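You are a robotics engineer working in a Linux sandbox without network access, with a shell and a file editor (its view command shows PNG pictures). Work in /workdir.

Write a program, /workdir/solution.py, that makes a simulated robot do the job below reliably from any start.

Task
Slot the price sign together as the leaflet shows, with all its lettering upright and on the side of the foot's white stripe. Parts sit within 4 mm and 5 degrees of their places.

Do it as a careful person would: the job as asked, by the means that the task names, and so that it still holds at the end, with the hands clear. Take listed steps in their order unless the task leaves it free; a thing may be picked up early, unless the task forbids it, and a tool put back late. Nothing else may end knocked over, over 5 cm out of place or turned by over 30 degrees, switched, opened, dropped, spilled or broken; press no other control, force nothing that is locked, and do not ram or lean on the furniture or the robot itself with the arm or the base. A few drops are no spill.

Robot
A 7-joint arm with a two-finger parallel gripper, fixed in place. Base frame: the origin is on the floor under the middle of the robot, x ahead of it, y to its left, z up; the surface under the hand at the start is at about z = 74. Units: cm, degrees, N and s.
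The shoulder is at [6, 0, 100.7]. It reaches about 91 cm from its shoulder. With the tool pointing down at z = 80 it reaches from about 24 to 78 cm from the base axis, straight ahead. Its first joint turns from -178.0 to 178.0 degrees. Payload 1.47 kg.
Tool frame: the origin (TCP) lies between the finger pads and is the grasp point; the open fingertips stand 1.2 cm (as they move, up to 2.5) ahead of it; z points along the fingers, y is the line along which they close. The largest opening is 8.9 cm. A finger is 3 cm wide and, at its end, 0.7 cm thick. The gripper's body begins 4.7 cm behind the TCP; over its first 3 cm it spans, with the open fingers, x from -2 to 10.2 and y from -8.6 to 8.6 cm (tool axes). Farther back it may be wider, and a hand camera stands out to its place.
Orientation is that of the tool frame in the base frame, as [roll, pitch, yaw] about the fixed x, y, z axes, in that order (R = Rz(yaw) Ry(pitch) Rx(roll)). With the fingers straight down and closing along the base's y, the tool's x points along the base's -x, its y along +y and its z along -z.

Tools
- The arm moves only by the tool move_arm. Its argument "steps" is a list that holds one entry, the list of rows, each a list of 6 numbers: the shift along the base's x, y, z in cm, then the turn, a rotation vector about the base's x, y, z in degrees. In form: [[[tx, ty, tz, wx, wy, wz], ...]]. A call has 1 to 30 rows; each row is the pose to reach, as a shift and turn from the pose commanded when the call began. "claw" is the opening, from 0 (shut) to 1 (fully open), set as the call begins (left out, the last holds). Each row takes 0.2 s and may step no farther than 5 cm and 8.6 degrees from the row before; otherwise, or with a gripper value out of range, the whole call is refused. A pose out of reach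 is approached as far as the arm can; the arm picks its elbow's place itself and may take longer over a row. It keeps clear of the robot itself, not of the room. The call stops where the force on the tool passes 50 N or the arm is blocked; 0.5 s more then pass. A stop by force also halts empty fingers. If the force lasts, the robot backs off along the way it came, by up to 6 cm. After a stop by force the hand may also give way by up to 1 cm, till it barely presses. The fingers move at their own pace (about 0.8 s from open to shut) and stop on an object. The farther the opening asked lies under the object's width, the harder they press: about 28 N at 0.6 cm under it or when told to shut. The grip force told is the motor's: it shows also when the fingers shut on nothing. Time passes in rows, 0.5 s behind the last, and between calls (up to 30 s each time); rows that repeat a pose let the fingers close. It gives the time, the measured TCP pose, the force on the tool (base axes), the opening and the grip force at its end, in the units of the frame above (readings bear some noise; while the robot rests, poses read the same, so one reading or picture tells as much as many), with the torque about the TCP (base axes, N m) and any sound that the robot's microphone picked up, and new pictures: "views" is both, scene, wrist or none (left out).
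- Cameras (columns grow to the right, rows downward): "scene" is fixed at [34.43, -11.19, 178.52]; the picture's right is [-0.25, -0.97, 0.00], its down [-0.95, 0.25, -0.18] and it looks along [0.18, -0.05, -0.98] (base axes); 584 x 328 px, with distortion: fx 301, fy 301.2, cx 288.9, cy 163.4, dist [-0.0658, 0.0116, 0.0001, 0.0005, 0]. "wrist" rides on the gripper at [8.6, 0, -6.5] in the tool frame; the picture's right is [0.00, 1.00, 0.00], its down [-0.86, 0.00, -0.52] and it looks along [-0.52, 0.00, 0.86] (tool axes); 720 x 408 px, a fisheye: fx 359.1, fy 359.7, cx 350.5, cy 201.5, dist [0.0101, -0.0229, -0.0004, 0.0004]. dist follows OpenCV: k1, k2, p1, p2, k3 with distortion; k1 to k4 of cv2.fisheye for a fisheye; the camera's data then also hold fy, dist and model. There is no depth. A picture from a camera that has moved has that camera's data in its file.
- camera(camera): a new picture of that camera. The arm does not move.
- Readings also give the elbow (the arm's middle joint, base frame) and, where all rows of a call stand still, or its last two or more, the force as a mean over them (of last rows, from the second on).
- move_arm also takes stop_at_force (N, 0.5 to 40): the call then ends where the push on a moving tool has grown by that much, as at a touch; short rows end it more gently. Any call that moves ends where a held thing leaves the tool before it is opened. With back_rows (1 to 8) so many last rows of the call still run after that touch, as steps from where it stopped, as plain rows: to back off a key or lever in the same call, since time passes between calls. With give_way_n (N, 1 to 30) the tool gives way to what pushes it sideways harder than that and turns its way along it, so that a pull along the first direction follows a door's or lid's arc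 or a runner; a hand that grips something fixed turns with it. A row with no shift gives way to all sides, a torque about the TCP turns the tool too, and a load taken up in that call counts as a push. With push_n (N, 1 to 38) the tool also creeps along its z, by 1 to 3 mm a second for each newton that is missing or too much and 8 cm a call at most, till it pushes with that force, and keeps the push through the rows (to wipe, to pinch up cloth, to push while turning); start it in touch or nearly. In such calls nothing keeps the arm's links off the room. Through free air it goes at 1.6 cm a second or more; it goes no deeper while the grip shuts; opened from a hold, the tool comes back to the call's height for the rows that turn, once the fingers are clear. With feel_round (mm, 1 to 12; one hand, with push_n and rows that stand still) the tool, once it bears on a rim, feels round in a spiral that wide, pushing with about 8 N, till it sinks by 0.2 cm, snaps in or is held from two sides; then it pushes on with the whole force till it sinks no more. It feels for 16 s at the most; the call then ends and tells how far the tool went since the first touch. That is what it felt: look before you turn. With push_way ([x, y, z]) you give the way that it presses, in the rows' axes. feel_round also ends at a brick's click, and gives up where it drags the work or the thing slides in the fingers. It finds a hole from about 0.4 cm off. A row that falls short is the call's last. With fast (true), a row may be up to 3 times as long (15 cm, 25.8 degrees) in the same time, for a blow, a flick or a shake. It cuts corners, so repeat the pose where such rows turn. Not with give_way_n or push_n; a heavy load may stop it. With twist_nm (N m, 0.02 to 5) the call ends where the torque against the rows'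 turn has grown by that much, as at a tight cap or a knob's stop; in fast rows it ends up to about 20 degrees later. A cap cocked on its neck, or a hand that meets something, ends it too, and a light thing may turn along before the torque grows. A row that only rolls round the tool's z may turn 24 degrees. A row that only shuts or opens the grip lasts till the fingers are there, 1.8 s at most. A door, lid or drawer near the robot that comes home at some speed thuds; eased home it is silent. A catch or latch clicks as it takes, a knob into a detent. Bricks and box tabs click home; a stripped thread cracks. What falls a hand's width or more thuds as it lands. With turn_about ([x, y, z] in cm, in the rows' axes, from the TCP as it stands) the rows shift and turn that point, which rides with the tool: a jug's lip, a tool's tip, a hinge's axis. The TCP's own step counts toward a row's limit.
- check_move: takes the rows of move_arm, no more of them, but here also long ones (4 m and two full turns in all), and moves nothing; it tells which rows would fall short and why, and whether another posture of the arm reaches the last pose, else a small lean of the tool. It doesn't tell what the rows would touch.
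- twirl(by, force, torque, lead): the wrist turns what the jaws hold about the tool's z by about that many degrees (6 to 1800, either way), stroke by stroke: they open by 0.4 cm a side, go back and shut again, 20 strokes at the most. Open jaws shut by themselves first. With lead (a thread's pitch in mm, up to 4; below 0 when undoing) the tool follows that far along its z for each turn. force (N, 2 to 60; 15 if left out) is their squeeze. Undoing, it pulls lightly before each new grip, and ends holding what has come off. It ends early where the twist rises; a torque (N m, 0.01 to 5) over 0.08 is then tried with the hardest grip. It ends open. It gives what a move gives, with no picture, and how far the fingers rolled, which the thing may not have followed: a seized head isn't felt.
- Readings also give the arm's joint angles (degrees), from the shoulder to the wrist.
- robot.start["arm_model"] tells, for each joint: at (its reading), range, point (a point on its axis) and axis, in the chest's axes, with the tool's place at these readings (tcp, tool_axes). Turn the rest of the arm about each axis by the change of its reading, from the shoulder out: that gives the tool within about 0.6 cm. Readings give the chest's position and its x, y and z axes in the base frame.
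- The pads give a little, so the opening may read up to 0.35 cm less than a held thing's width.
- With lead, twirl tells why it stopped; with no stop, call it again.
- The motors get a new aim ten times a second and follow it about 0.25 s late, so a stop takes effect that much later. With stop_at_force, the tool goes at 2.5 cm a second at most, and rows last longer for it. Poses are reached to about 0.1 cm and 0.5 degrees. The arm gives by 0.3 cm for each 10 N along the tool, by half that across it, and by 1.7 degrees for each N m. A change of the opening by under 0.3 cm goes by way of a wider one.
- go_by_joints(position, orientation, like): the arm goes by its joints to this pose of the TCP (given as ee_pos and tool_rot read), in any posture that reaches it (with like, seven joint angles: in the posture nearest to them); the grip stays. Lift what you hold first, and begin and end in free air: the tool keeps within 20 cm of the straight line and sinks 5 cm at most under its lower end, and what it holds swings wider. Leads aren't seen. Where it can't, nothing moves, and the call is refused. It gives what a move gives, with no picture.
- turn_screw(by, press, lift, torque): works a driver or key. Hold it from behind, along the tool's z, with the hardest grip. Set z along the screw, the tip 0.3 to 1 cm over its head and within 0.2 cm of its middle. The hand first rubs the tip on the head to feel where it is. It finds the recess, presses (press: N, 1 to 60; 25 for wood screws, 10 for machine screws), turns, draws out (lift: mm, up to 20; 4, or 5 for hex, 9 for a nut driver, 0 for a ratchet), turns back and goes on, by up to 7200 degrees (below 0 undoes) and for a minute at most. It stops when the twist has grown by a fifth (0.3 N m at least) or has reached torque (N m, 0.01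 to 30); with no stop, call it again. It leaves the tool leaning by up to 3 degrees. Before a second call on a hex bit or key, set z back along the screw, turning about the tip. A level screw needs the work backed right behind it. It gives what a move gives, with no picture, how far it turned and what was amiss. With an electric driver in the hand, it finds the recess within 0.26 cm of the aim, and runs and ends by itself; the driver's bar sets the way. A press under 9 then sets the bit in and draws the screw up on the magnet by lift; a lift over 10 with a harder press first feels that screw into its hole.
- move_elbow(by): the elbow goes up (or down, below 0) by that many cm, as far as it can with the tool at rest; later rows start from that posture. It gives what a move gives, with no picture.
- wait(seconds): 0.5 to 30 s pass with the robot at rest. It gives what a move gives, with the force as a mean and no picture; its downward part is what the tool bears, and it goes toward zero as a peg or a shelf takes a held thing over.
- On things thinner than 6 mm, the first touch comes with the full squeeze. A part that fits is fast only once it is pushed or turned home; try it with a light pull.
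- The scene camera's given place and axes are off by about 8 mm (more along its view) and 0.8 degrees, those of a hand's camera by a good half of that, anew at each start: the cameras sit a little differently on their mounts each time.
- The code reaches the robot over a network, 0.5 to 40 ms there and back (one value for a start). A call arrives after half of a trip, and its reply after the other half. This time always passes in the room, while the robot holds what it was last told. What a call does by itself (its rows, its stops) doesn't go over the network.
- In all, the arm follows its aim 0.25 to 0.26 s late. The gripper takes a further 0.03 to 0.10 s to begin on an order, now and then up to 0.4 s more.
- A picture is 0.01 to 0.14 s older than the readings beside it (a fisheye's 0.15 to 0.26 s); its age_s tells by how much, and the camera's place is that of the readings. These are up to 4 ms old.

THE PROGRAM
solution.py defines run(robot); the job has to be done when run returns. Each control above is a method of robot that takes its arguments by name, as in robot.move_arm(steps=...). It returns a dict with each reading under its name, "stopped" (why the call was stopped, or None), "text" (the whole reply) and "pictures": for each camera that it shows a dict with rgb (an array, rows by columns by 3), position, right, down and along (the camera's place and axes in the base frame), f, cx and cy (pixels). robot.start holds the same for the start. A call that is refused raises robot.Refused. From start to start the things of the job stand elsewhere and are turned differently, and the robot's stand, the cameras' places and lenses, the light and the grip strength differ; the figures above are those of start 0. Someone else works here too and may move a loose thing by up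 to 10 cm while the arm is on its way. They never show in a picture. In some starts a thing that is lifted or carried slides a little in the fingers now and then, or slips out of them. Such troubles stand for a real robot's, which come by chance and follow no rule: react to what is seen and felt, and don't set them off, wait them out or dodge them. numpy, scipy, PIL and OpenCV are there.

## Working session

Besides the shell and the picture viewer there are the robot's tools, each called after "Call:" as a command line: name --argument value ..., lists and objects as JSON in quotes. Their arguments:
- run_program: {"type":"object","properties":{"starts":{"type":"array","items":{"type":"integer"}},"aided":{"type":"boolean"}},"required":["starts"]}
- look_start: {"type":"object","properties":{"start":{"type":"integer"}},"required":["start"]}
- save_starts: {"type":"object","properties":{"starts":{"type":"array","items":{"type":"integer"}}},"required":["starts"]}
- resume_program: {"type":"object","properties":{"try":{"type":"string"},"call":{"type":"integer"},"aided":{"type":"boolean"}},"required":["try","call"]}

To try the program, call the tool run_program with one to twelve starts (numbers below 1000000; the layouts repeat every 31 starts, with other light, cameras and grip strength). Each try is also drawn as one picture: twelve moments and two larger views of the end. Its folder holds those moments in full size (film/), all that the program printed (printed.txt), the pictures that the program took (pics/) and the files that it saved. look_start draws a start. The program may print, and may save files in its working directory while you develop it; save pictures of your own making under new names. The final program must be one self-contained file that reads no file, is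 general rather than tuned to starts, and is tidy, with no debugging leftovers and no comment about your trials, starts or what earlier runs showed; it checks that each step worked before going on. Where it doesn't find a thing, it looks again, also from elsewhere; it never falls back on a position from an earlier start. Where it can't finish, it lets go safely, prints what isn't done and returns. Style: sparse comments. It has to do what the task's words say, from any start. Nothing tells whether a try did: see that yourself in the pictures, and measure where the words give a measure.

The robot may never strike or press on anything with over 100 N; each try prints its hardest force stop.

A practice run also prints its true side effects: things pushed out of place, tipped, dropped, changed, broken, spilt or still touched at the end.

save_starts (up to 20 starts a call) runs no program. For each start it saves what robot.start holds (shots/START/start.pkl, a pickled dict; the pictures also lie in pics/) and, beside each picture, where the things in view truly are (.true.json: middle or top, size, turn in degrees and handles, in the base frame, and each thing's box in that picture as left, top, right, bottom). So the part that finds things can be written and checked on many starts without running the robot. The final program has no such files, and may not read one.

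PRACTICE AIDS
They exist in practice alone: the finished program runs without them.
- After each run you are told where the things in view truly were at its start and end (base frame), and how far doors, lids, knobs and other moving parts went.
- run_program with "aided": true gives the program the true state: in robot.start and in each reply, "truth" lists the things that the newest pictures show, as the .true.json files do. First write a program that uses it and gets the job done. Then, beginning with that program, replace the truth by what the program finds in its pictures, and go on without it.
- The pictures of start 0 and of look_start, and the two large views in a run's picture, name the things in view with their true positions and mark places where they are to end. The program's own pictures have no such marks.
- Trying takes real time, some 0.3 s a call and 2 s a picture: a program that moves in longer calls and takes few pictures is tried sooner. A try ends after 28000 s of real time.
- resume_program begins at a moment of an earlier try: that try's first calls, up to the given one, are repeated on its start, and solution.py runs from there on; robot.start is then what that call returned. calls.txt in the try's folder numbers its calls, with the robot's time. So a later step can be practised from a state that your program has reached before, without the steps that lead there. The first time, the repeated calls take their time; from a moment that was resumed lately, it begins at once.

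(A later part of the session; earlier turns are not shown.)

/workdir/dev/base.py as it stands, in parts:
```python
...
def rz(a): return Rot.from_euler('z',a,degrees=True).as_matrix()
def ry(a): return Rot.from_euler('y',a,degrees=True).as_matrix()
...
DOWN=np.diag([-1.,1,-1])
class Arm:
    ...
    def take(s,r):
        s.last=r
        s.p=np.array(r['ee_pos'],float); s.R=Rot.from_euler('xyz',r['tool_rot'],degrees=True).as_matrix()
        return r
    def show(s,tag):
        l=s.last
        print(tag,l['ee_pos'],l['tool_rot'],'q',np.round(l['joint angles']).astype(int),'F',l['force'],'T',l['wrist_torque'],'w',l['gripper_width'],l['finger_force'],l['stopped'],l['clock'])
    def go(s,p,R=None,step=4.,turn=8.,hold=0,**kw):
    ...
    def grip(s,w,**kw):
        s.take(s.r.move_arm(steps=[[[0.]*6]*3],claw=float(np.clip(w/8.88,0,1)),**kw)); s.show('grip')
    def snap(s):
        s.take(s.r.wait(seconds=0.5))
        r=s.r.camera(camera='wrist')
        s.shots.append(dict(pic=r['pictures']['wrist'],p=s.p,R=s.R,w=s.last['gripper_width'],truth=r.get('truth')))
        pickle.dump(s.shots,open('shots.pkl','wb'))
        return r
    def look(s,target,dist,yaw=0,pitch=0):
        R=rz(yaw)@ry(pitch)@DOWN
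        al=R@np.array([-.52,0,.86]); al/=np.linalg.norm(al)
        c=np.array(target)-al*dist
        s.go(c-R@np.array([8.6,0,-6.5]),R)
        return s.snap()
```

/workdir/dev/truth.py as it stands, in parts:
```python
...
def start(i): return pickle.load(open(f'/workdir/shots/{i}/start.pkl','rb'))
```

View /workdir/v/a.png

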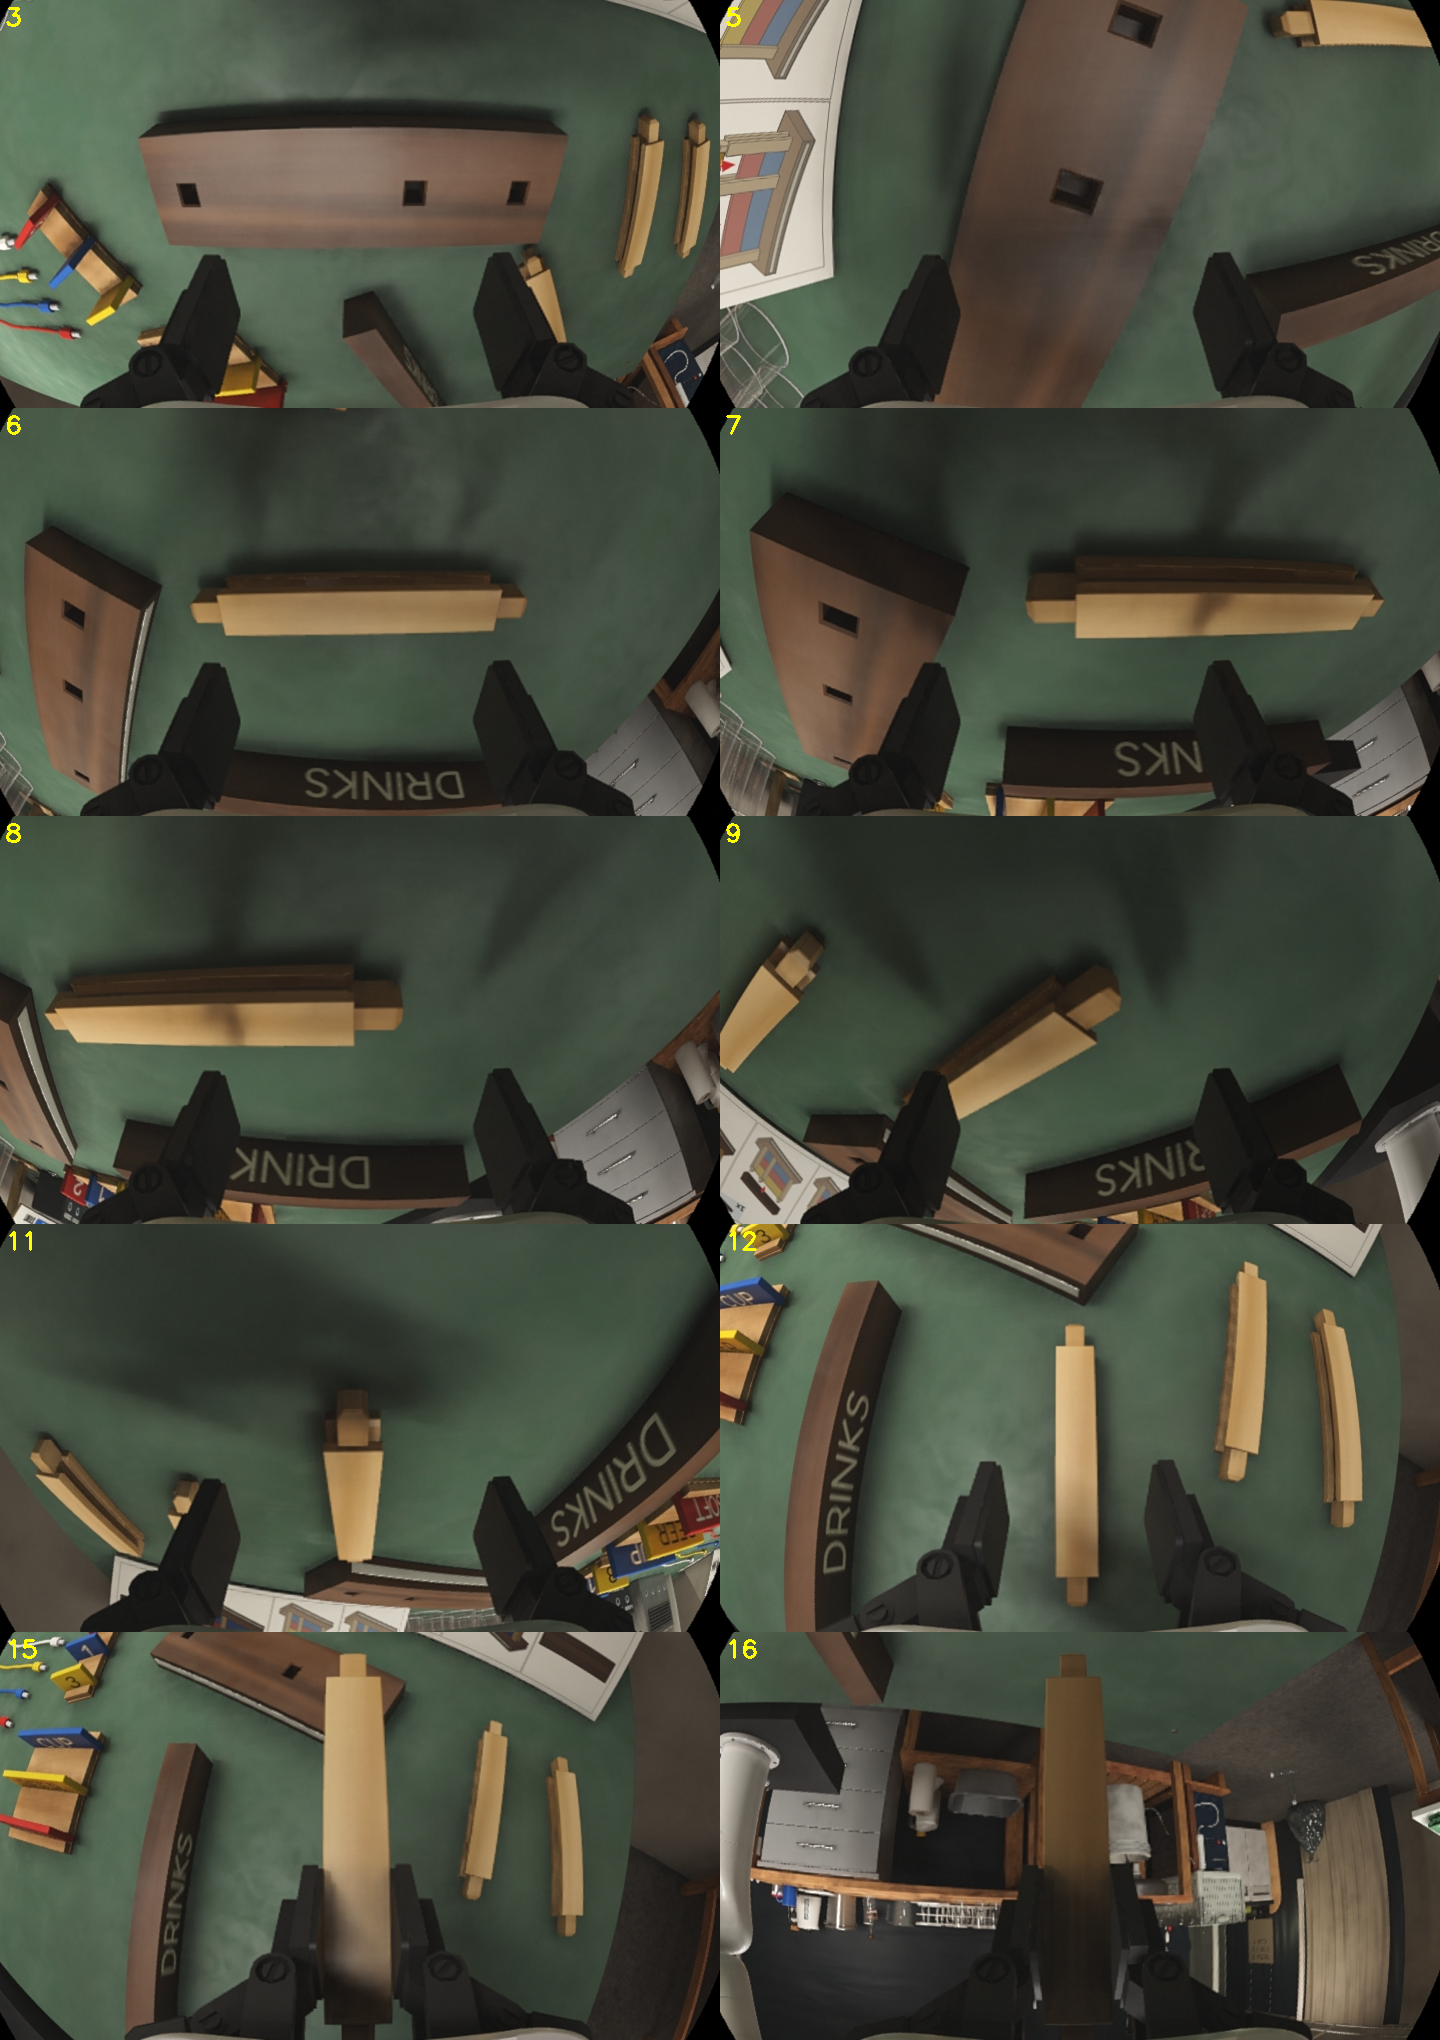

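```bash
cd /workdir; cat > dev/vis0.py <<'EOF'
import numpy as np, cv2, pickle
from scipy.spatial.transform import Rotation as Rot
from scipy.optimize import least_squares
from base import rz,ry,rx
def rv(v): return Rot.from_rotvec(v).as_matrix()
class View:
    def __init__(s,sh):
        p=sh['pic']; s.pic=p; s.rgb=p['rgb']; s.img=p['rgb'].astype('f4')
        s.c0=np.array(p['position']); s.A0=np.array([p['right'],p['down'],p['along']]); s.p=sh['p']; s.R=sh['R']; s.w=sh['w']
        s.set(np.zeros(6))
    def set(s,cal):
        s.c=s.c0+s.A0.T@cal[:3]; s.A=rv(cal[3:])@s.A0
    def proj(s,P):
        X=(P-s.c)@s.A.T; r=np.hypot(X[...,0],X[...,1])+1e-9; t=np.arctan2(r,X[...,2]); k=s.pic['dist']; t2=t*t
        d=t*(1+t2*(k[0]+t2*(k[1]+t2*(k[2]+t2*k[3]))))/r
        return np.stack([X[...,0]*d*s.pic['f']+s.pic['cx'],X[...,1]*d*s.pic['fy']+s.pic['cy']],-1)
    def at(s,u,interp=cv2.INTER_LINEAR):
        return cv2.remap(s.img,u[...,0].astype('f4'),u[...,1].astype('f4'),interp)
def load(d): return [View(x) for x in pickle.load(open(d+'/shots.pkl','rb'))]
def rect(lo,hi,z,step=.5):
    c=np.array([[lo[0],lo[1],z],[hi[0],lo[1],z],[hi[0],hi[1],z],[lo[0],hi[1],z]]);X=[];T=[]
    for i in range(4):
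        a,b=c[i],c[(i+1)%4]; L=np.linalg.norm(b-a); n=int(L/step)
        for t in (np.arange(n)+.5)/n: X.append(a+(b-a)*t);T.append((b-a)/L)
    return np.array(X),np.array(T)
def match(v,P,T,R):
    u=v.proj(P); t=v.proj(P+T*.05)-u; t/=np.linalg.norm(t,axis=1)[:,None]; n=t[:,::-1]*[1,-1]
    s=np.arange(-R-1,R+1.01,.5)
    pr=sum(v.at(u[:,None]+n[:,None]*s[None,:,None]+t[:,None]*k) for k in(-1.5,0,1.5))/3
    g=np.linalg.norm(pr[:,2:]-pr[:,:-2],axis=2); ss=s[1:-1]
    i=np.argmax((g*np.exp(-.5*(ss/R)**2))[:,1:-1],1)+1; a=np.arange(len(u))
    g0,g1,g2=g[a,i-1],g[a,i],g[a,i+1]
    off=ss[i]+np.clip(.25*(g0-g2)/(g0-2*g1+g2-1e-6),-.5,.5)
    ok=(g1>6)&(u[:,0]>8)&(u[:,0]<712)&(u[:,1]>5)&(u[:,1]<403)&(pr.max(2).min(1)>28)
    return u+n*off[:,None],n,ok
def plane(v,o,ex,ey,xs,ys):
    P=o+xs[None,:,None]*ex+ys[:,None,None]*ey
    return np.clip(v.at(v.proj(P),cv2.INTER_CUBIC),0,255).astype('u1')[...,::-1].copy()
EOF
cat > dev/m1.py <<'EOF'
from vis0 import *
V=load('../runs/005_start0')
Xf,Tf=rect([-14.5,-4.5],[14.5,4.5],1.4)
Xu,Tu=rect([-7,-1.2],[7,1.2],1.1,.3)
x=np.r_[np.zeros(6),66.8,-20.2,75.4,-99,49.3,-37.4,75.1,22,1,1]
def world(x,k):
    if k==0: R=rz(x[9]); return Xf@R.T+x[6:9],Tf@R.T
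    R=rz(x[13]); return (Xu*[x[14],x[15],1])@R.T+x[10:13],Tu@R.T
pairs=[(i,0) for i in (0,1,2,3,4,5,6,7)]+[(i,1) for i in (6,7,8,9,10,11,12)]
for R in (14,10,6,4,3,2,2):
    M=[]
    for i,k in pairs:
        V[i].set(x[:6]); M.append(match(V[i],*world(x,k),R))
    def res(x):
        r=[]
        for (i,k),(u,n,ok) in zip(pairs,M):
            V[i].set(x[:6]); r.append((((V[i].proj(world(x,k)[0])-u)*n).sum(1))[ok])
        return np.concatenate(r)
    o=least_squares(res,x,loss='cauchy',f_scale=R/5,x_scale='jac'); x=o.x
    print(R,np.median(abs(o.fun)).round(2),x[:3].round(3),np.degrees(x[3:6]).round(2),x[6:].round(3))
np.save('x1.npy',x)
for (i,k),(u,n,ok) in zip(pairs,M):
    V[i].set(x[:6]); r=(((V[i].proj(world(x,k)[0])-u)*n).sum(1))[ok]; print(i,k,ok.sum(),np.median(r).round(2),np.median(abs(r)).round(2))
ims=[]
Rf=rz(x[9]); g=np.arange(-1.5,1.5,.01)
def grid(im,st=50):
    for a in range(0,im.shape[1],st): im[::4,a]=(0,255,255)
    for a in range(0,im.shape[0],st): im[a,::4]=(0,255,255)
    return im
br=lambda im:(255*(im/255.)**.6).astype('u1')
r1=[grid(br(plane(V[i],x[6:9]+Rf@[m,0,1.4],Rf[:,0],Rf[:,1],g,g))) for i,m in((3,-11.5),(3,4),(3,11.5),(5,4),(5,11.5))]
Ru=rz(x[13]); r2=[]
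for i,e in ((7,1),(8,-1),(12,1)): r2.append(grid(br(plane(V[i],x[10:13]+Ru@[e*7.9,0,.7],Ru[:,0],Ru[:,1],g,g))))
for i,e in ((7,1),(8,-1)): r2.append(grid(br(plane(V[i],x[10:13]+Ru@[e*7.9,-.6,0],Ru[:,0],Ru[:,2],g,g))))
r3=[]
for i,e in ((7,1),(8,-1),(6,1)): r3.append(grid(br(plane(V[i],x[10:13]+Ru@[e*6.5,-1.2,0],Ru[:,0],Ru[:,2],g,g))))
for i,e in ((11,-1),(9,-1)): r3.append(grid(br(plane(V[i],x[10:13]+Ru@[e*7,0,0],Ru[:,1],Ru[:,2],g,g))))
cv2.imwrite('../v/a.png',np.vstack([np.hstack(r) for r in (r1,r2,r3)]))
EOF
cd dev; python3 m1.py
```

```text
14 0.28 [-0.127  0.34  -1.217] [ 0.16  0.28 -0.43] [ 66.878 -20.25   75.5   -99.128  49.361 -37.496  75.203  22.329   1.001
   0.998]
10 0.24 [-0.133  0.351 -1.246] [ 0.16  0.25 -0.39] [ 66.876 -20.254  75.508 -99.112  49.365 -37.493  75.203  22.346   1.
   1.001]
6 0.24 [-0.144  0.353 -1.254] [ 0.15  0.23 -0.36] [ 66.88  -20.252  75.517 -99.076  49.366 -37.491  75.204  22.372   0.999
   1.001]
4 0.23 [-0.147  0.354 -1.256] [ 0.15  0.22 -0.35] [ 66.882 -20.251  75.518 -99.064  49.365 -37.491  75.205  22.382   1.
   1.001]
3 0.22 [-0.15   0.355 -1.258] [ 0.15  0.22 -0.34] [ 66.884 -20.25   75.52  -99.052  49.365 -37.492  75.206  22.389   1.
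   1.001]
2 0.2 [-0.15   0.354 -1.261] [ 0.15  0.22 -0.34] [ 66.885 -20.25   75.521 -99.052  49.364 -37.493  75.206  22.387   1.
   1.001]
2 0.2 [-0.151  0.354 -1.262] [ 0.15  0.21 -0.34] [ 66.885 -20.251  75.521 -99.054  49.364 -37.493  75.205  22.386   1.
   1.001]
0 0 128 -0.07 0.24
1 0 120 0.39 0.4
2 0 133 0.07 0.13
3 0 152 0.03 0.23
4 0 152 0.08 0.19
5 0 54 0.03 0.19
6 0 137 -0.02 0.1
7 0 93 -0.06 0.1
6 1 108 -0.02 0.3
7 1 106 0.08 0.28
8 1 108 0.06 0.21
9 1 67 0.26 0.36
10 1 108 -0.15 0.3
11 1 107 0.11 0.19
12 1 108 -0.06 0.23
```

View /workdir/v/a.png

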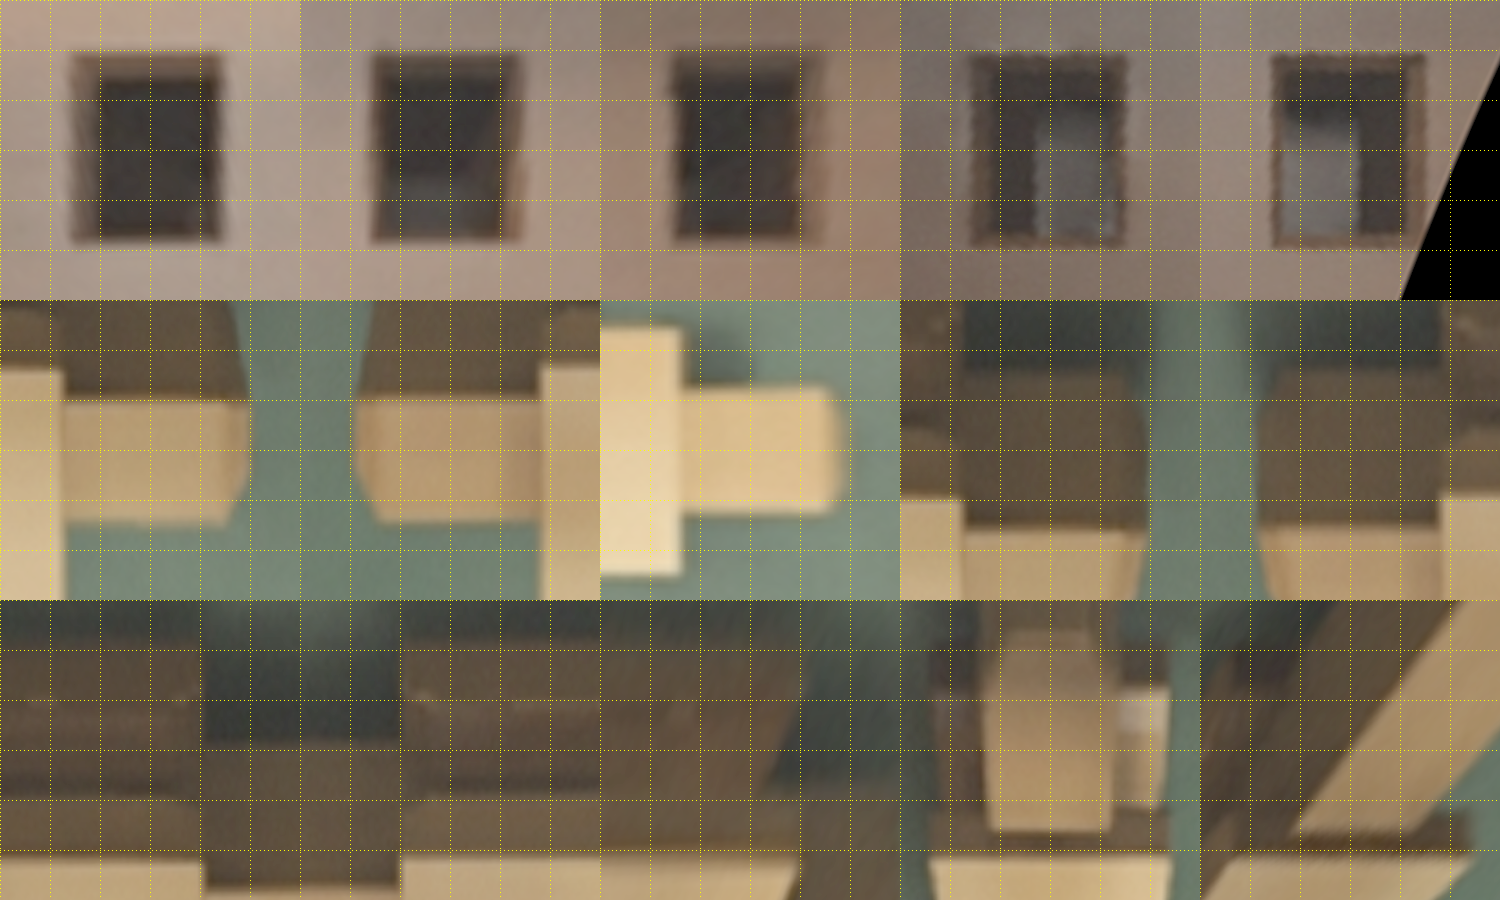

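```bash
cd /workdir; cat >> dev/base.py <<'EOF'
class Kin:
    def __init__(s,start):
        m=start['arm_model']
        s.at=np.array(m['at']); s.lim=np.array(m['range']); s.pt=np.array(m['point']); s.ax=np.array(m['axis']); s.ax/=np.linalg.norm(s.ax,axis=1)[:,None]
        s.tcp=np.array(m['tcp']); s.Rt=np.array(m['tool_axes']).T
        s.o=np.array(start['chest position']); s.Rc=np.array(start['chest axes']).T
    def fk(s,q):
        R=s.Rc; t=s.o; P=[];A=[]
        for Ri,p,a in zip(Rot.from_rotvec(s.ax*(q-s.at)[:,None],degrees=True).as_matrix(),s.pt,s.ax):
            P.append(R@p+t); A.append(R@a); t=t+R@(p-Ri@p); R=R@Ri
        return R@s.tcp+t,R@s.Rt,np.array(P),np.array(A)
    def ik(s,p,R,q):
        q=np.array(q,float)
        for i in range(60):
            p1,R1,P,A=s.fk(q)
            e=np.r_[p-p1,Rot.from_matrix(R@R1.T).as_rotvec()*30]
            if np.linalg.norm(e)<.02: return q
            J=np.vstack([np.cross(A,p1-P).T,A.T*30])
            d=np.degrees(J.T@np.linalg.solve(J@J.T+np.eye(6)*2,e))
            q=np.clip(q+d*min(1,20/abs(d).max()),s.lim[:,0]+8,s.lim[:,1]-8)
EOF
cat dev/base.py > solution.py; cat >> solution.py <<'EOF'
def run(robot):
    a=Arm(robot); K=Kin(robot.start)
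    def jump(p,R):
        p=np.array(p,float); az=np.degrees(np.arctan2(p[1],p[0]-6)); best=[]
        for j7 in(-120,-40,40,120):
          for sw in (-30,0,30):
            q=K.ik(p,R,[az-sw,10,sw,100,0,70,j7])
            if q is not None:
                mid=K.lim.mean(1); h=(K.lim[:,1]-K.lim[:,0])/2
                best.append(((((q-mid)/h)**4).sum()+(q[2]/100)**2+(q[4]/200)**2,q))
        q=min(best,key=lambda b:b[0])[1]
        try: a.take(robot.go_by_joints(position=list(map(float,p)),orientation=list(map(float,Rot.from_matrix(R).as_euler('xyz',degrees=True))),like=list(map(float,q))))
        except robot.Refused as e: print('REFUSED',e); raise
        a.show('jump '+str(q.round())); print('   fk',(K.fk(np.array(a.last['joint angles']))[0]-a.p).round(2))
    Fp=np.array([66.885,-20.25,76.85]); Fy=-99.05; RF=rz(Fy)
    for (U,yaw),m in zip((([49.364,-37.49,75.1],22.39),([60.45,-46.05,75.1],7),([60.05,-55.25,75.1],16)),(4,11.5,-11.5)):
        U=np.array(U); ax=rz(yaw)@[1,0,0]
        R=rz(yaw+180)@ry(45)@DOWN
        a.grip(5)
        jump(U-ax*4+[0,0,30],R)
        g=U-ax*4; g[2]=77.0
        a.go(g+[0,0,3],R); a.go(g,R,stop_at_force=8); a.grip(0); a.snap()
        off=a.R.T@(U+ax*7-a.p)
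        a.go(a.p+[0,0,30],R)
        R=rz(Fy+90)@ry(-45)@DOWN
        t=Fp+RF@[m,0,0]-R@off
        jump(t+[0,0,20],R)
        if m==4: print(robot.check_move(steps=[[[0,0,-5,0,0,0],[0,0,-20,0,0,0],[40,0,-20,0,0,0]]]))
        a.go(t+[0,0,3],R); a.go(t+[0,0,2.4],R); a.snap()
        for z in (1.5,1,.5,0,-.3): a.go(t+[0,0,z],R,stop_at_force=12,hold=2)
        print(a.last['text'])
        a.grip(4.5); a.go(a.p-R[:,2]*7,R); a.snap(); a.go([a.p[0],a.p[1],108],R)
    T={t['name']:t for t in robot.start['truth']}
    for name in [c+' '+k+' slat' for c in('blue','red','yellow') for k in('name','price')]:
        S=np.array(T[name]['centre'])+[.06,-.05,0]; y=T[name]['yaw']
        R=rz(y+180)@DOWN
        a.grip(2.6)
        jump([min(S[0],60),S[1],104],R)
        a.go(S+[0,0,9],R); a.snap(); a.go(S+[0,0,3.1],R,stop_at_force=8); a.grip(0); a.snap()
        off=a.R.T@(S-a.p)
        a.go(a.p+[0,0,3],R,stop_at_force=15); a.go([min(a.p[0],60),a.p[1],104],R)
        R=rz(Fy+180)@DOWN
        t=Fp+RF@[-3.75 if 'name' in name else 7.75,0,0]-R@off
        a.go(t+[0,0,19],R); a.go(t+[0,0,18.6],R); a.snap()
        r=a.go(t+[0,0,15],R,stop_at_force=6)
        r=a.go(t+[0,0,2.3],R,stop_at_force=6); a.go(a.p+[0,0,.3],R); a.snap()
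        a.grip(2); print([l for l in a.last['text'].split('\n') if 'ound' in l or 'hear' in l]); print([(t['centre']) for t in a.snap()['truth'] if t['name']==name])
        a.go([a.p[0],a.p[1],99],R); a.go([60,a.p[1],104],R)
    H=np.array([41.26,-22.55,76.25]); R=rz(16+180)@DOWN
    a.grip(6); jump(H+[0,0,28],R); a.go(H+[0,0,9],R); a.snap(); a.go(H+[0,0,1.8],R,stop_at_force=8); a.grip(0); a.snap()
    off=a.R.T@(H-a.p); a.go(H+[0,0,26],R)
    R=rz(Fy+180)@DOWN; t=Fp+[0,0,14+2.25]-R@off
    a.go(t+[0,0,5],R); a.go(t+[0,0,2.5],R); a.snap()
    for z in (1.5,1,.5,0,-.3): a.go(t+[0,0,z],R,stop_at_force=15,hold=2)
    a.grip(6); a.go(a.p+[-3,0,6],R); a.go([45,-20,104],R); a.look(Fp+[0,0,10],28,-9,-30)
EOF
```

```text
(no output)
```

Call:
run_program --starts '[0]' --aided true

```text
start 0: the program crashed; ended at 52 s after 33 calls; force stops 0; side effects: sign post is still touched; picture: runs/006_start0/film.png
truly, at the start (base frame, cm): sign foot middle [66.8, -20.2, 75.4], turned -99.0 degrees; grooved upright middle [49.3, -37.4, 75.1], turned -68.0 degrees; grooved upright middle [60.4, -46.0, 75.1], turned -83.0 degrees; grooved upright middle [60.0, -55.2, 75.1], turned -74.0 degrees; blue name slat middle [50.6, 1.7, 76.9], turned -77.0 degrees; red name slat middle [39.9, -0.9, 76.9], turned -77.0 degrees; yellow name slat middle [45.2, 0.4, 76.9], turned -77.0 degrees; blue price slat middle [63.9, 8.1, 76.9], turned -68.0 degrees; red price slat middle [69.0, 10.1, 76.9], turned -68.0 degrees; yellow price slat middle [58.8, 6.0, 76.9], turned -68.0 degrees; header rail middle [41.2, -22.5, 76.2], turned 16.0 degrees; name slat rest middle [45.2, 0.4, 74.8], turned -77.0 degrees
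truly, at the end (base frame, cm): sign foot middle [66.8, -20.2, 75.4], turned -99.0 degrees; grooved upright middle [66.2, -24.1, 83.8], turned 81.0 degrees; grooved upright middle [60.1, -46.0, 105.1], turned -83.0 degrees; grooved upright middle [60.0, -55.2, 75.1], turned -74.0 degrees; blue name slat middle [50.6, 1.7, 76.9], turned -77.0 degrees; red name slat middle [39.9, -0.9, 76.9], turned -77.0 degrees; yellow name slat middle [45.2, 0.4, 76.9], turned -77.0 degrees; blue price slat middle [63.9, 8.1, 76.9], turned -68.0 degrees; red price slat middle [69.0, 10.1, 76.9], turned -68.0 degrees; yellow price slat middle [58.8, 6.0, 76.9], turned -68.0 degrees; header rail middle [41.2, -22.5, 76.2], turned 16.0 degrees; price sign leaflet middle [88.1, -37.4, 87.3], turned -95.0 degrees
 [0.0, 1.0, 0.0], [0.0, 0.0, 1.0]]
grip [64.33, -23.84, 87.43] [179.5, 45.1, 170.9] q [-33  24  17 112  96   2  74] F [0.3, 0.3, -0.1] T [0.02, 0.0, -0.03] w 4.53 0.0 None 33.2
go [ 59.44 -23.06  92.38] [59.39, -23.06, 92.43] [-179.7, 45.0, 170.9] q [-34  10  16 126  83   4  89] F [1.4, -0.5, 1.2] T [0.01, 0.04, 0.02] w 4.53 0.0 None 34.3
go [ 59.41 -23.03 108.  ] [59.42, -23.02, 108.0] [179.9, 44.9, 170.8] q [-33  -6   8 124  33  22 139] F [-0.4, 0.0, -0.1] T [-0.02, 0.0, -0.03] w 4.53 0.1 None 36.8
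grip [59.42, -23.02, 108.0] [179.9, 45.0, 170.8] q [-33  -6   8 124  33  22 139] F [0.2, -0.3, 0.3] T [-0.03, 0.0, 0.02] w 5.03 0.0 None 38.1
jump [-57.  25.   6.  84.  45.  55. -81.] [56.46, -46.53, 105.09] [-179.6, -45.1, 6.6] q [-57  25   6  84  45  55 -80] F [-1.0, -0.1, -0.2] T [-0.04, -0.04, 0.03] w 5.03 0.0 None 43.2
   fk [ 0.04  0.01 -0.02]
go [ 56.48 -46.54  80.  ] [56.48, -46.6, 80.0] [179.8, -44.8, 7.0] q [ -60   44   12   92   60   34 -108] F [0.1, -0.6, -1.1] T [-0.01, -0.05, 0.0] w 5.03 0.0 None 45.2
go [ 56.48 -46.54  77.  ] [56.64, -46.48, 77.07] [179.7, -45.1, 7.6] q [ -60   48   14   91   61   32 -112] F [0.2, 1.0, 0.6] T [-0.02, 0.0, 0.02] w 5.03 0.0 None 47.0
grip [56.55, -46.46, 77.08] [179.7, -45.1, 7.5] q [ -60   48   14   91   62   32 -112] F [0.4, 1.0, 0.4] T [-0.02, -0.06, -0.04] w 2.4 28.6 None 48.5
go [ 56.54 -46.46 107.08] [56.41, -46.45, 106.91] [-179.7, -44.6, 7.0] q [-57  24   6  82  43  57 -78] F [0.3, -0.7, -0.8] T [0.02, -0.03, 0.0] w 2.4 28.0 None 51.6
REFUSED it found no way there; nothing moved
Traceback (most recent call last):
  File "solution.py", line 89, in run
    jump(t+[0,0,20],R)
    ~~~~^^^^^^^^^^^^^^
  File "solution.py", line 74, in jump
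    try: a.take(robot.go_by_joints(position=list(map(float,p)),orientation=list(map(float,Rot.from_matrix(R).as_euler('xyz',degrees=True))),like=list(map(float,q))))
                ~~~~~~~~~~~~~~~~~~^^^^^^^^^^^^^^^^^^^^^^^^^^^^^^^^^^^^^^^^^^^^^^^^^^^^^^^^^^^^^^^^^^^^^^^^^^^^^^^^^^^^^^^^^^^^^^^^^^^^^^^^^^^^^^^^^^^^^^^^^^^^^^^^^^
Refused: it found no way there; nothing moved
```

```bash
cd /workdir; head -32 runs/006_start0/printed.txt | cut -c1-420
```

```text
grip [39.68, -27.23, 106.39] [-180.0, 0.0, -180.0] q [-38  -9  -1 111   0  78 141] F [-0.3, 0.7, 0.6] T [0.01, 0.0, 0.03] w 4.99 0.0 None 1.6
jump [ -58.    8.   -3.  103.   49.   70. -101.] [45.62, -39.04, 105.1] [180.0, -44.8, 22.4] q [ -57    8   -4  103   49   70 -101] F [0.9, 0.5, -0.3] T [-0.01, 0.01, 0.0] w 4.99 0.1 None 7.2
   fk [-0.01  0.   -0.05]
go [ 45.67 -39.01  80.  ] [45.68, -39.0, 79.97] [179.9, -45.2, 22.5] q [ -57   30   -1  113   65   51 -130] F [0.5, 0.1, 0.3] T [0.0, 0.06, -0.03] w 4.99 0.0 None 9.2
go [ 45.67 -39.01  77.  ] [45.76, -39.01, 76.98] [-180.0, -45.1, 22.4] q [ -57   34   -1  112   67   50 -133] F [1.1, -0.2, -0.3] T [0.0, -0.02, -0.02] w 4.99 0.0 None 10.8
grip [45.75, -39.02, 77.0] [-180.0, -45.1, 22.4] q [ -57   34   -1  112   67   50 -133] F [0.1, 0.3, -0.2] T [-0.04, -0.02, 0.0] w 2.4 27.6 None 12.4
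go [ 45.75 -39.02 107.  ] [45.58, -38.93, 106.99] [-179.9, -44.9, 22.3] q [-55   7  -6 101  48  73 -99] F [0.6, -0.9, -0.1] T [-0.04, 0.02, 0.02] w 2.4 28.2 None 15.6
jump [-20.   3.  -3. 114.  29.  21. 143.] [64.38, -23.86, 107.8] [-179.7, 44.9, 171.4] q [-19   3  -4 114  29  21 143] F [0.4, -0.1, -0.6] T [-0.02, 0.01, 0.01] w 2.4 27.9 None 21.7
   fk [-0.02 -0.03  0.06]
{'stopped': None, 'text': 'would fall short: row 3 (row 3: the arm is stretched; short by 14.1 cm and 0.0 degrees; no clear posture reaches the last pose from here)', 'would fall short': 'row 3 (row 3: the arm is stretched; short by 14.1 cm and 0.0 degrees; no clear posture reaches the last pose from here)', 'truth': [{'name': 'sign foot', 'centre': [66.8, -20.2, 75.4], 'size': [29.0, 9.0, 2.8], 'yaw': -99.0, 'tilt':
go [ 64.37 -23.86  90.77] [64.3, -23.9, 90.68] [-179.9, 45.0, 170.9] q [-30  20  14 116  79   2  92] F [-0.2, -0.1, -0.9] T [0.04, -0.03, 0.01] w 2.4 28.0 None 23.3
go [ 64.37 -23.86  90.17] [64.39, -23.82, 90.28] [179.4, 45.1, 170.4] q [-30  20  14 116  81   2  90] F [-0.3, -0.4, -1.2] T [-0.01, 0.0, -0.01] w 2.4 28.2 None 24.1
go [ 64.37 -23.86  89.27] [64.38, -23.74, 89.26] [-179.8, 45.0, 171.0] q [-31  22  16 114  86   1  84] F [-0.3, -0.2, -0.7] T [-0.04, -0.02, 0.05] w 2.4 27.7 None 26.5
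go [ 64.37 -23.86  88.77] [64.41, -23.92, 89.18] [-180.0, 45.2, 170.9] q [-32  22  16 114  87   1  83] F [-2.1, 1.0, 5.8] T [0.1, 0.04, 0.03] w 2.4 27.9 None 27.7
go [ 64.37 -23.86  88.27] [64.61, -23.88, 89.14] [-179.7, 45.9, 171.3] q [-32  23  16 113  92   1  78] F [-2.0, 1.7, 14.2] T [0.07, -0.07, 0.04] w 2.4 27.9 None 29.0
go [ 64.37 -23.86  87.77] [64.21, -23.89, 87.08] [180.0, 44.2, 170.8] q [-32  25  16 113  93   0  77] F [1.2, -0.4, 0.9] T [-0.02, -0.08, -0.04] w 2.4 27.7 stopped in row 3: the force on the tool changed by as much as was asked; the commanded pose now lies on the row's line, as far along as the tool got 30.5
go [ 64.37 -23.86  87.47] [64.26, -23.81, 87.32] [-179.8, 44.6, 170.9] q [-32  24  17 112  94   0  75] F [-0.8, 0.4, -0.6] T [0.08, 0.23, -0.02] w 2.4 27.3 None 31.7
clock: 31.7
ee_pos: [64.26, -23.81, 87.32]
tool_rot: [-179.8, 44.6, 170.9]
force: [-0.8, 0.4, -0.6]
mean force: [-1.25, 0.21, -0.42]
wrist_torque: [0.08, 0.23, -0.02]
gripper_width: 2.4
finger_force: 27.3
joint angles: [-32.2, 24.3, 16.8, 112.5, 94.3, 0.3, 75.4]
elbow: [20.98, -7.6, 125.34]
joints allow a turn about the tool's z of: [190.0, -250.0]
chest position: [-0.01, -0.0, 100.68]
chest axes: [[1.0, 0.0, 0.0], [0.0, 1.0, 0.0], [0.0, 0.0, 1.0]]
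grip [64.33, -23.84, 87.43] [179.5, 45.1, 170.9] q [-33  24  17 112  96   2  74] F [0.3, 0.3, -0.1] T [0.02, 0.0, -0.03] w 4.53 0.0 None 33.2
go [ 59.44 -23.06  92.38] [59.39, -23.06, 92.43] [-179.7, 45.0, 170.9] q [-34  10  16 126  83   4  89] F [1.4, -0.5, 1.2] T [0.01, 0.04, 0.02] w 4.53 0.0 None 34.3
```

```bash
cd /workdir; cat >> dev/base.py <<'EOF'
def jump(a,K,p,R):
    robot=a.r
    p=np.array(p,float); az=np.degrees(np.arctan2(p[1],p[0]-6)); best=[]
    for j7 in(-120,-40,40,120):
      for sw in (-60,-30,0,30,60):
        q=K.ik(p,R,[az-sw,10,sw,100,0,70,j7])
        if q is not None:
            mid=K.lim.mean(1); h=(K.lim[:,1]-K.lim[:,0])/2
            best.append(((((q-mid)/h)**4).sum()+(q[2]/150)**2+(q[4]/300)**2+np.exp(-(q[5]/25)**2),q))
    q1=min(best,key=lambda b:b[0])[1]; q0=np.array(a.last['joint angles'])
    n=int(abs(q1-q0).max()/70)+1
    for i in range(1,n+1):
        q=q0+(q1-q0)*i/n; pp,RR=K.fk(q)[:2]
        if i<n:
            pp[2]=max(pp[2],min(p[2],a.p[2])); q=K.ik(pp,RR,q)
        a.take(robot.go_by_joints(position=list(map(float,pp)),orientation=list(map(float,Rot.from_matrix(RR).as_euler('xyz',degrees=True))),like=list(map(float,q))))
    a.show('jump '+str(q.round()))
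def settle(a,p,R,off,n=6):
    for i in range(n):
        a.go(p,R,hold=1)
        e=a.p+a.R@off-p-R@off; w=Rot.from_matrix(a.R@R.T).as_rotvec(degrees=True)
        print('    err',e.round(2),w.round(2))
        if np.linalg.norm(e[:2])<.04 and np.linalg.norm(w)<.25: break
EOF
cat dev/base.py > solution.py; cat >> solution.py <<'EOF'
def run(robot):
    a=Arm(robot); K=Kin(robot.start)
    def extra(): print('   ',[l for l in a.last['text'].split('\n') if l.split(':')[0] not in ('clock','ee_pos','tool_rot','force','wrist_torque','gripper_width','finger_force','joint angles','elbow','chest position','chest axes','joints allow a turn about the tool\'s z of')])
    Fp=np.array([66.885,-20.25,76.85]); Fy=-99.05; RF=rz(Fy)
    for (U,yaw),m in zip((([49.364,-37.49,75.1],22.39),([60.45,-46.05,75.1],7),([60.05,-55.25,75.1],16)),(4,11.5,-11.5)):
        U=np.array(U); ax=rz(yaw)@[1,0,0]
        R=rz(yaw+180)@ry(45)@DOWN
        a.grip(5)
        jump(a,K,U-ax*4+[0,0,30],R)
        g=U-ax*4; g[2]=76.95
        a.go(g+[0,0,3],R); a.go(g,R,stop_at_force=8); settle(a,g,R,np.zeros(3)); a.grip(0); a.snap()
        off=a.R.T@(U+ax*7-a.p); off[1]=0
        a.go(a.p+[0,0,30],R)
        R=rz(Fy+90)@ry(-45)@DOWN
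        t=Fp+RF@[m,0,0]-R@off
        jump(a,K,t+[0,0,20],R)
        a.go(t+[0,0,3],R); settle(a,t+[0,0,2.2],R,off); a.snap()
        if m==4:
            for k in range(14):
                a.go(a.p+[0,0,-.2],stop_at_force=12,hold=2); extra()
                if a.last['force'][2]>20: break
        else:
            a.take(robot.move_arm(steps=[[[0.]*6]*3],push_n=20,feel_round=4,push_way=[0,0,-1])); a.show('feel'); extra()
        a.snap()
        a.go(a.p+[0,0,.6],stop_at_force=5,hold=2)
        a.grip(4.5); a.go(a.p-R[:,2]*7,R); a.snap(); a.go([a.p[0],a.p[1],108],R)
    T={t['name']:t for t in robot.start['truth']}
    for name in [c+' '+k+' slat' for c in('blue','red','yellow') for k in('name','price')]:
        S=np.array(T[name]['centre'])+[.06,-.05,0]; y=T[name]['yaw']
        R=rz(y+180)@DOWN
        a.grip(2.6)
        jump(a,K,[min(S[0],60),S[1],104],R)
        a.go(S+[0,0,9],R); a.snap(); a.go(S+[0,0,3.1],R,stop_at_force=8); settle(a,S+[0,0,3.1],R,np.zeros(3)); a.grip(0); a.snap()
        off=a.R.T@(S-a.p); off[1]=0
        a.go(a.p+[0,0,3],R,stop_at_force=15); a.go([min(a.p[0],60),a.p[1],104],R)
        R=rz(Fy+180)@DOWN
        t=Fp+RF@[-3.75 if 'name' in name else 7.75,0,0]-R@off
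        a.go(t+[0,0,19],R); settle(a,t+[0,0,18.6],R,off); a.snap()
        r=a.go(t+[0,0,15],R,stop_at_force=6)
        r=a.go(t+[0,0,2.3],R,stop_at_force=6); a.go(a.p+[0,0,.3],R); a.snap()
        a.grip(2); extra(); print([(t['centre']) for t in a.snap()['truth'] if t['name']==name])
        a.go([a.p[0],a.p[1],99],R); a.go([60,a.p[1],104],R)
    H=np.array([41.26,-22.55,76.25]); R=rz(16+180)@DOWN
    a.grip(6); jump(a,K,H+[0,0,28],R); a.go(H+[0,0,9],R); a.snap(); a.go(H+[0,0,1.8],R,stop_at_force=8); a.grip(0); a.snap()
    off=a.R.T@(H-a.p); off[1]=0; a.go(H+[0,0,26],R)
    R=rz(Fy+180)@DOWN; t=Fp+[0,0,14+2.25]-R@off
    a.go(t+[0,0,5],R); settle(a,t+[0,0,2.3],R,off); a.snap()
    for k in range(14):
        a.go(a.p+[0,0,-.25],stop_at_force=12,hold=2); extra()
        if a.last['force'][2]>25: break
    a.grip(6); a.go(a.p+[-3,0,6],R); a.go([45,-20,104],R); a.look(Fp+[0,0,10],28,-9,-30)
EOF
```

```text
(no output)
```

Call:
run_program --starts '[0]' --aided true

```text
start 0: the program crashed; ended at 114 s after 88 calls; force stops 0; side effects: none; picture: runs/007_start0/film.png
truly, at the start (base frame, cm): sign foot middle [66.8, -20.2, 75.4], turned -99.0 degrees; grooved upright middle [49.3, -37.4, 75.1], turned -68.0 degrees; grooved upright middle [60.4, -46.0, 75.1], turned -83.0 degrees; grooved upright middle [60.0, -55.2, 75.1], turned -74.0 degrees; blue name slat middle [50.6, 1.7, 76.9], turned -77.0 degrees; red name slat middle [39.9, -0.9, 76.9], turned -77.0 degrees; yellow name slat middle [45.2, 0.4, 76.9], turned -77.0 degrees; blue price slat middle [63.9, 8.1, 76.9], turned -68.0 degrees; red price slat middle [69.0, 10.1, 76.9], turned -68.0 degrees; yellow price slat middle [58.8, 6.0, 76.9], turned -68.0 degrees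; header rail middle [41.2, -22.5, 76.2], turned 16.0 degrees; name slat rest middle [45.2, 0.4, 74.8], turned -77.0 degrees
truly, at the end (base frame, cm): sign foot middle [66.8, -20.2, 75.4], turned -99.0 degrees; grooved upright middle [66.2, -24.1, 83.8], turned 81.0 degrees; grooved upright middle [65.0, -31.5, 83.8], turned 81.0 degrees; grooved upright middle [60.0, -55.2, 75.1], turned -74.0 degrees; blue name slat middle [50.6, 1.7, 76.9], turned -77.0 degrees; red name slat middle [39.9, -0.9, 76.9], turned -77.0 degrees; yellow name slat middle [45.2, 0.4, 76.9], turned -77.0 degrees; blue price slat middle [63.9, 8.1, 76.9], turned -68.0 degrees; red price slat middle [69.0, 10.1, 76.9], turned -68.0 degrees; yellow price slat middle [58.8, 6.0, 76.9], turned -68.0 degrees; header rail middle [41.2, -22.5, 76.2], turned 16.0 degrees; price sign leaflet middle [88.1, -37.4, 87.3], turned -95.0 degrees
0  88  25  89] F [-0.5, 0.7, -0.3] T [0.03, 0.04, 0.02] w 2.38 28.7 None 96.1
go [ 63.22 -31.31  90.05] [63.29, -31.25, 90.1] [-180.0, 45.4, 170.6] q [  3  27 -35 110  91  25  86] F [0.2, 1.0, -0.3] T [0.01, 0.02, -0.02] w 2.38 28.1 None 97.1
    err [0.15 0.04 0.06] [-0.06 -0.39 -0.35]
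go [ 63.22 -31.31  90.05] [63.21, -31.3, 90.06] [179.9, 44.9, 171.1] q [  3  27 -35 110  90  25  87] F [0.2, -0.1, -0.6] T [0.02, 0.02, 0.01] w 2.38 27.8 None 98.0
    err [-0.02  0.03  0.01] [0.09 0.09 0.22]
go [ 63.22 -31.31  90.05] [63.21, -31.3, 90.05] [179.9, 44.9, 171.0] q [  3  27 -35 110  90  25  87] F [0.4, 0.6, -0.7] T [0.0, -0.01, -0.02] w 2.38 28.3 None 98.9
    err [-0.02  0.03 -0.  ] [0.09 0.09 0.12]
feel [63.09, -31.52, 87.62] [178.1, 47.7, 169.7] q [  0  29 -33 110 101  27  76] F [-1.8, 1.2, 2.4] T [0.1, 0.03, -0.02] w 2.38 27.5 stopped in row 3: it sank and bears again, or is held from two sides; the commanded pose is now the measured one 105.5
    ['mean force: [-0.9, 1.16, 6.07]', 'the tool went since the first touch: [-0.17, -0.18, -1.59]', 'stopped in row 3: it sank and bears again, or is held from two sides; the commanded pose is now the measured one']
go [ 63.09 -31.51  88.22] [63.06, -31.5, 88.18] [178.2, 47.7, 169.7] q [  0  29 -33 110 100  27  77] F [-0.5, -0.1, 0.0] T [0.0, 0.02, 0.0] w 2.38 28.4 None 107.7
grip [63.06, -31.5, 88.18] [178.2, 47.7, 169.7] q [  0  29 -33 110 100  27  77] F [0.5, 0.4, 0.3] T [0.0, 0.01, 0.02] w 4.5 0.1 None 109.0
go [ 58.17 -30.72  93.13] [58.21, -30.61, 93.14] [-179.9, 44.8, 171.1] q [  4  15 -37 120  82  22  88] F [0.5, 0.4, 0.7] T [0.01, 0.01, -0.04] w 4.5 0.1 None 110.0
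go [ 58.19 -30.63 108.  ] [58.16, -30.75, 108.06] [-179.8, 45.1, 171.1] q [  9  -1 -42 116  38  27 127] F [0.7, 0.6, 0.3] T [-0.01, -0.01, -0.05] w 4.5 0.1 None 112.5
grip [58.12, -30.78, 107.98] [-179.8, 45.1, 171.1] q [  9  -1 -42 117  38  27 127] F [0.0, 0.6, 0.0] T [0.03, 0.0, -0.03] w 5.03 0.0 None 113.9
Traceback (most recent call last):
  File "solution.py", line 94, in run
    jump(a,K,U-ax*4+[0,0,30],R)
    ~~~~^^^^^^^^^^^^^^^^^^^^^^^
  File "solution.py", line 72, in jump
    q1=min(best,key=lambda b:b[0])[1]; q0=np.array(a.last['joint angles'])
       ~~~^^^^^^^^^^^^^^^^^^^^^^^^
ValueError: min() iterable argument is empty
```

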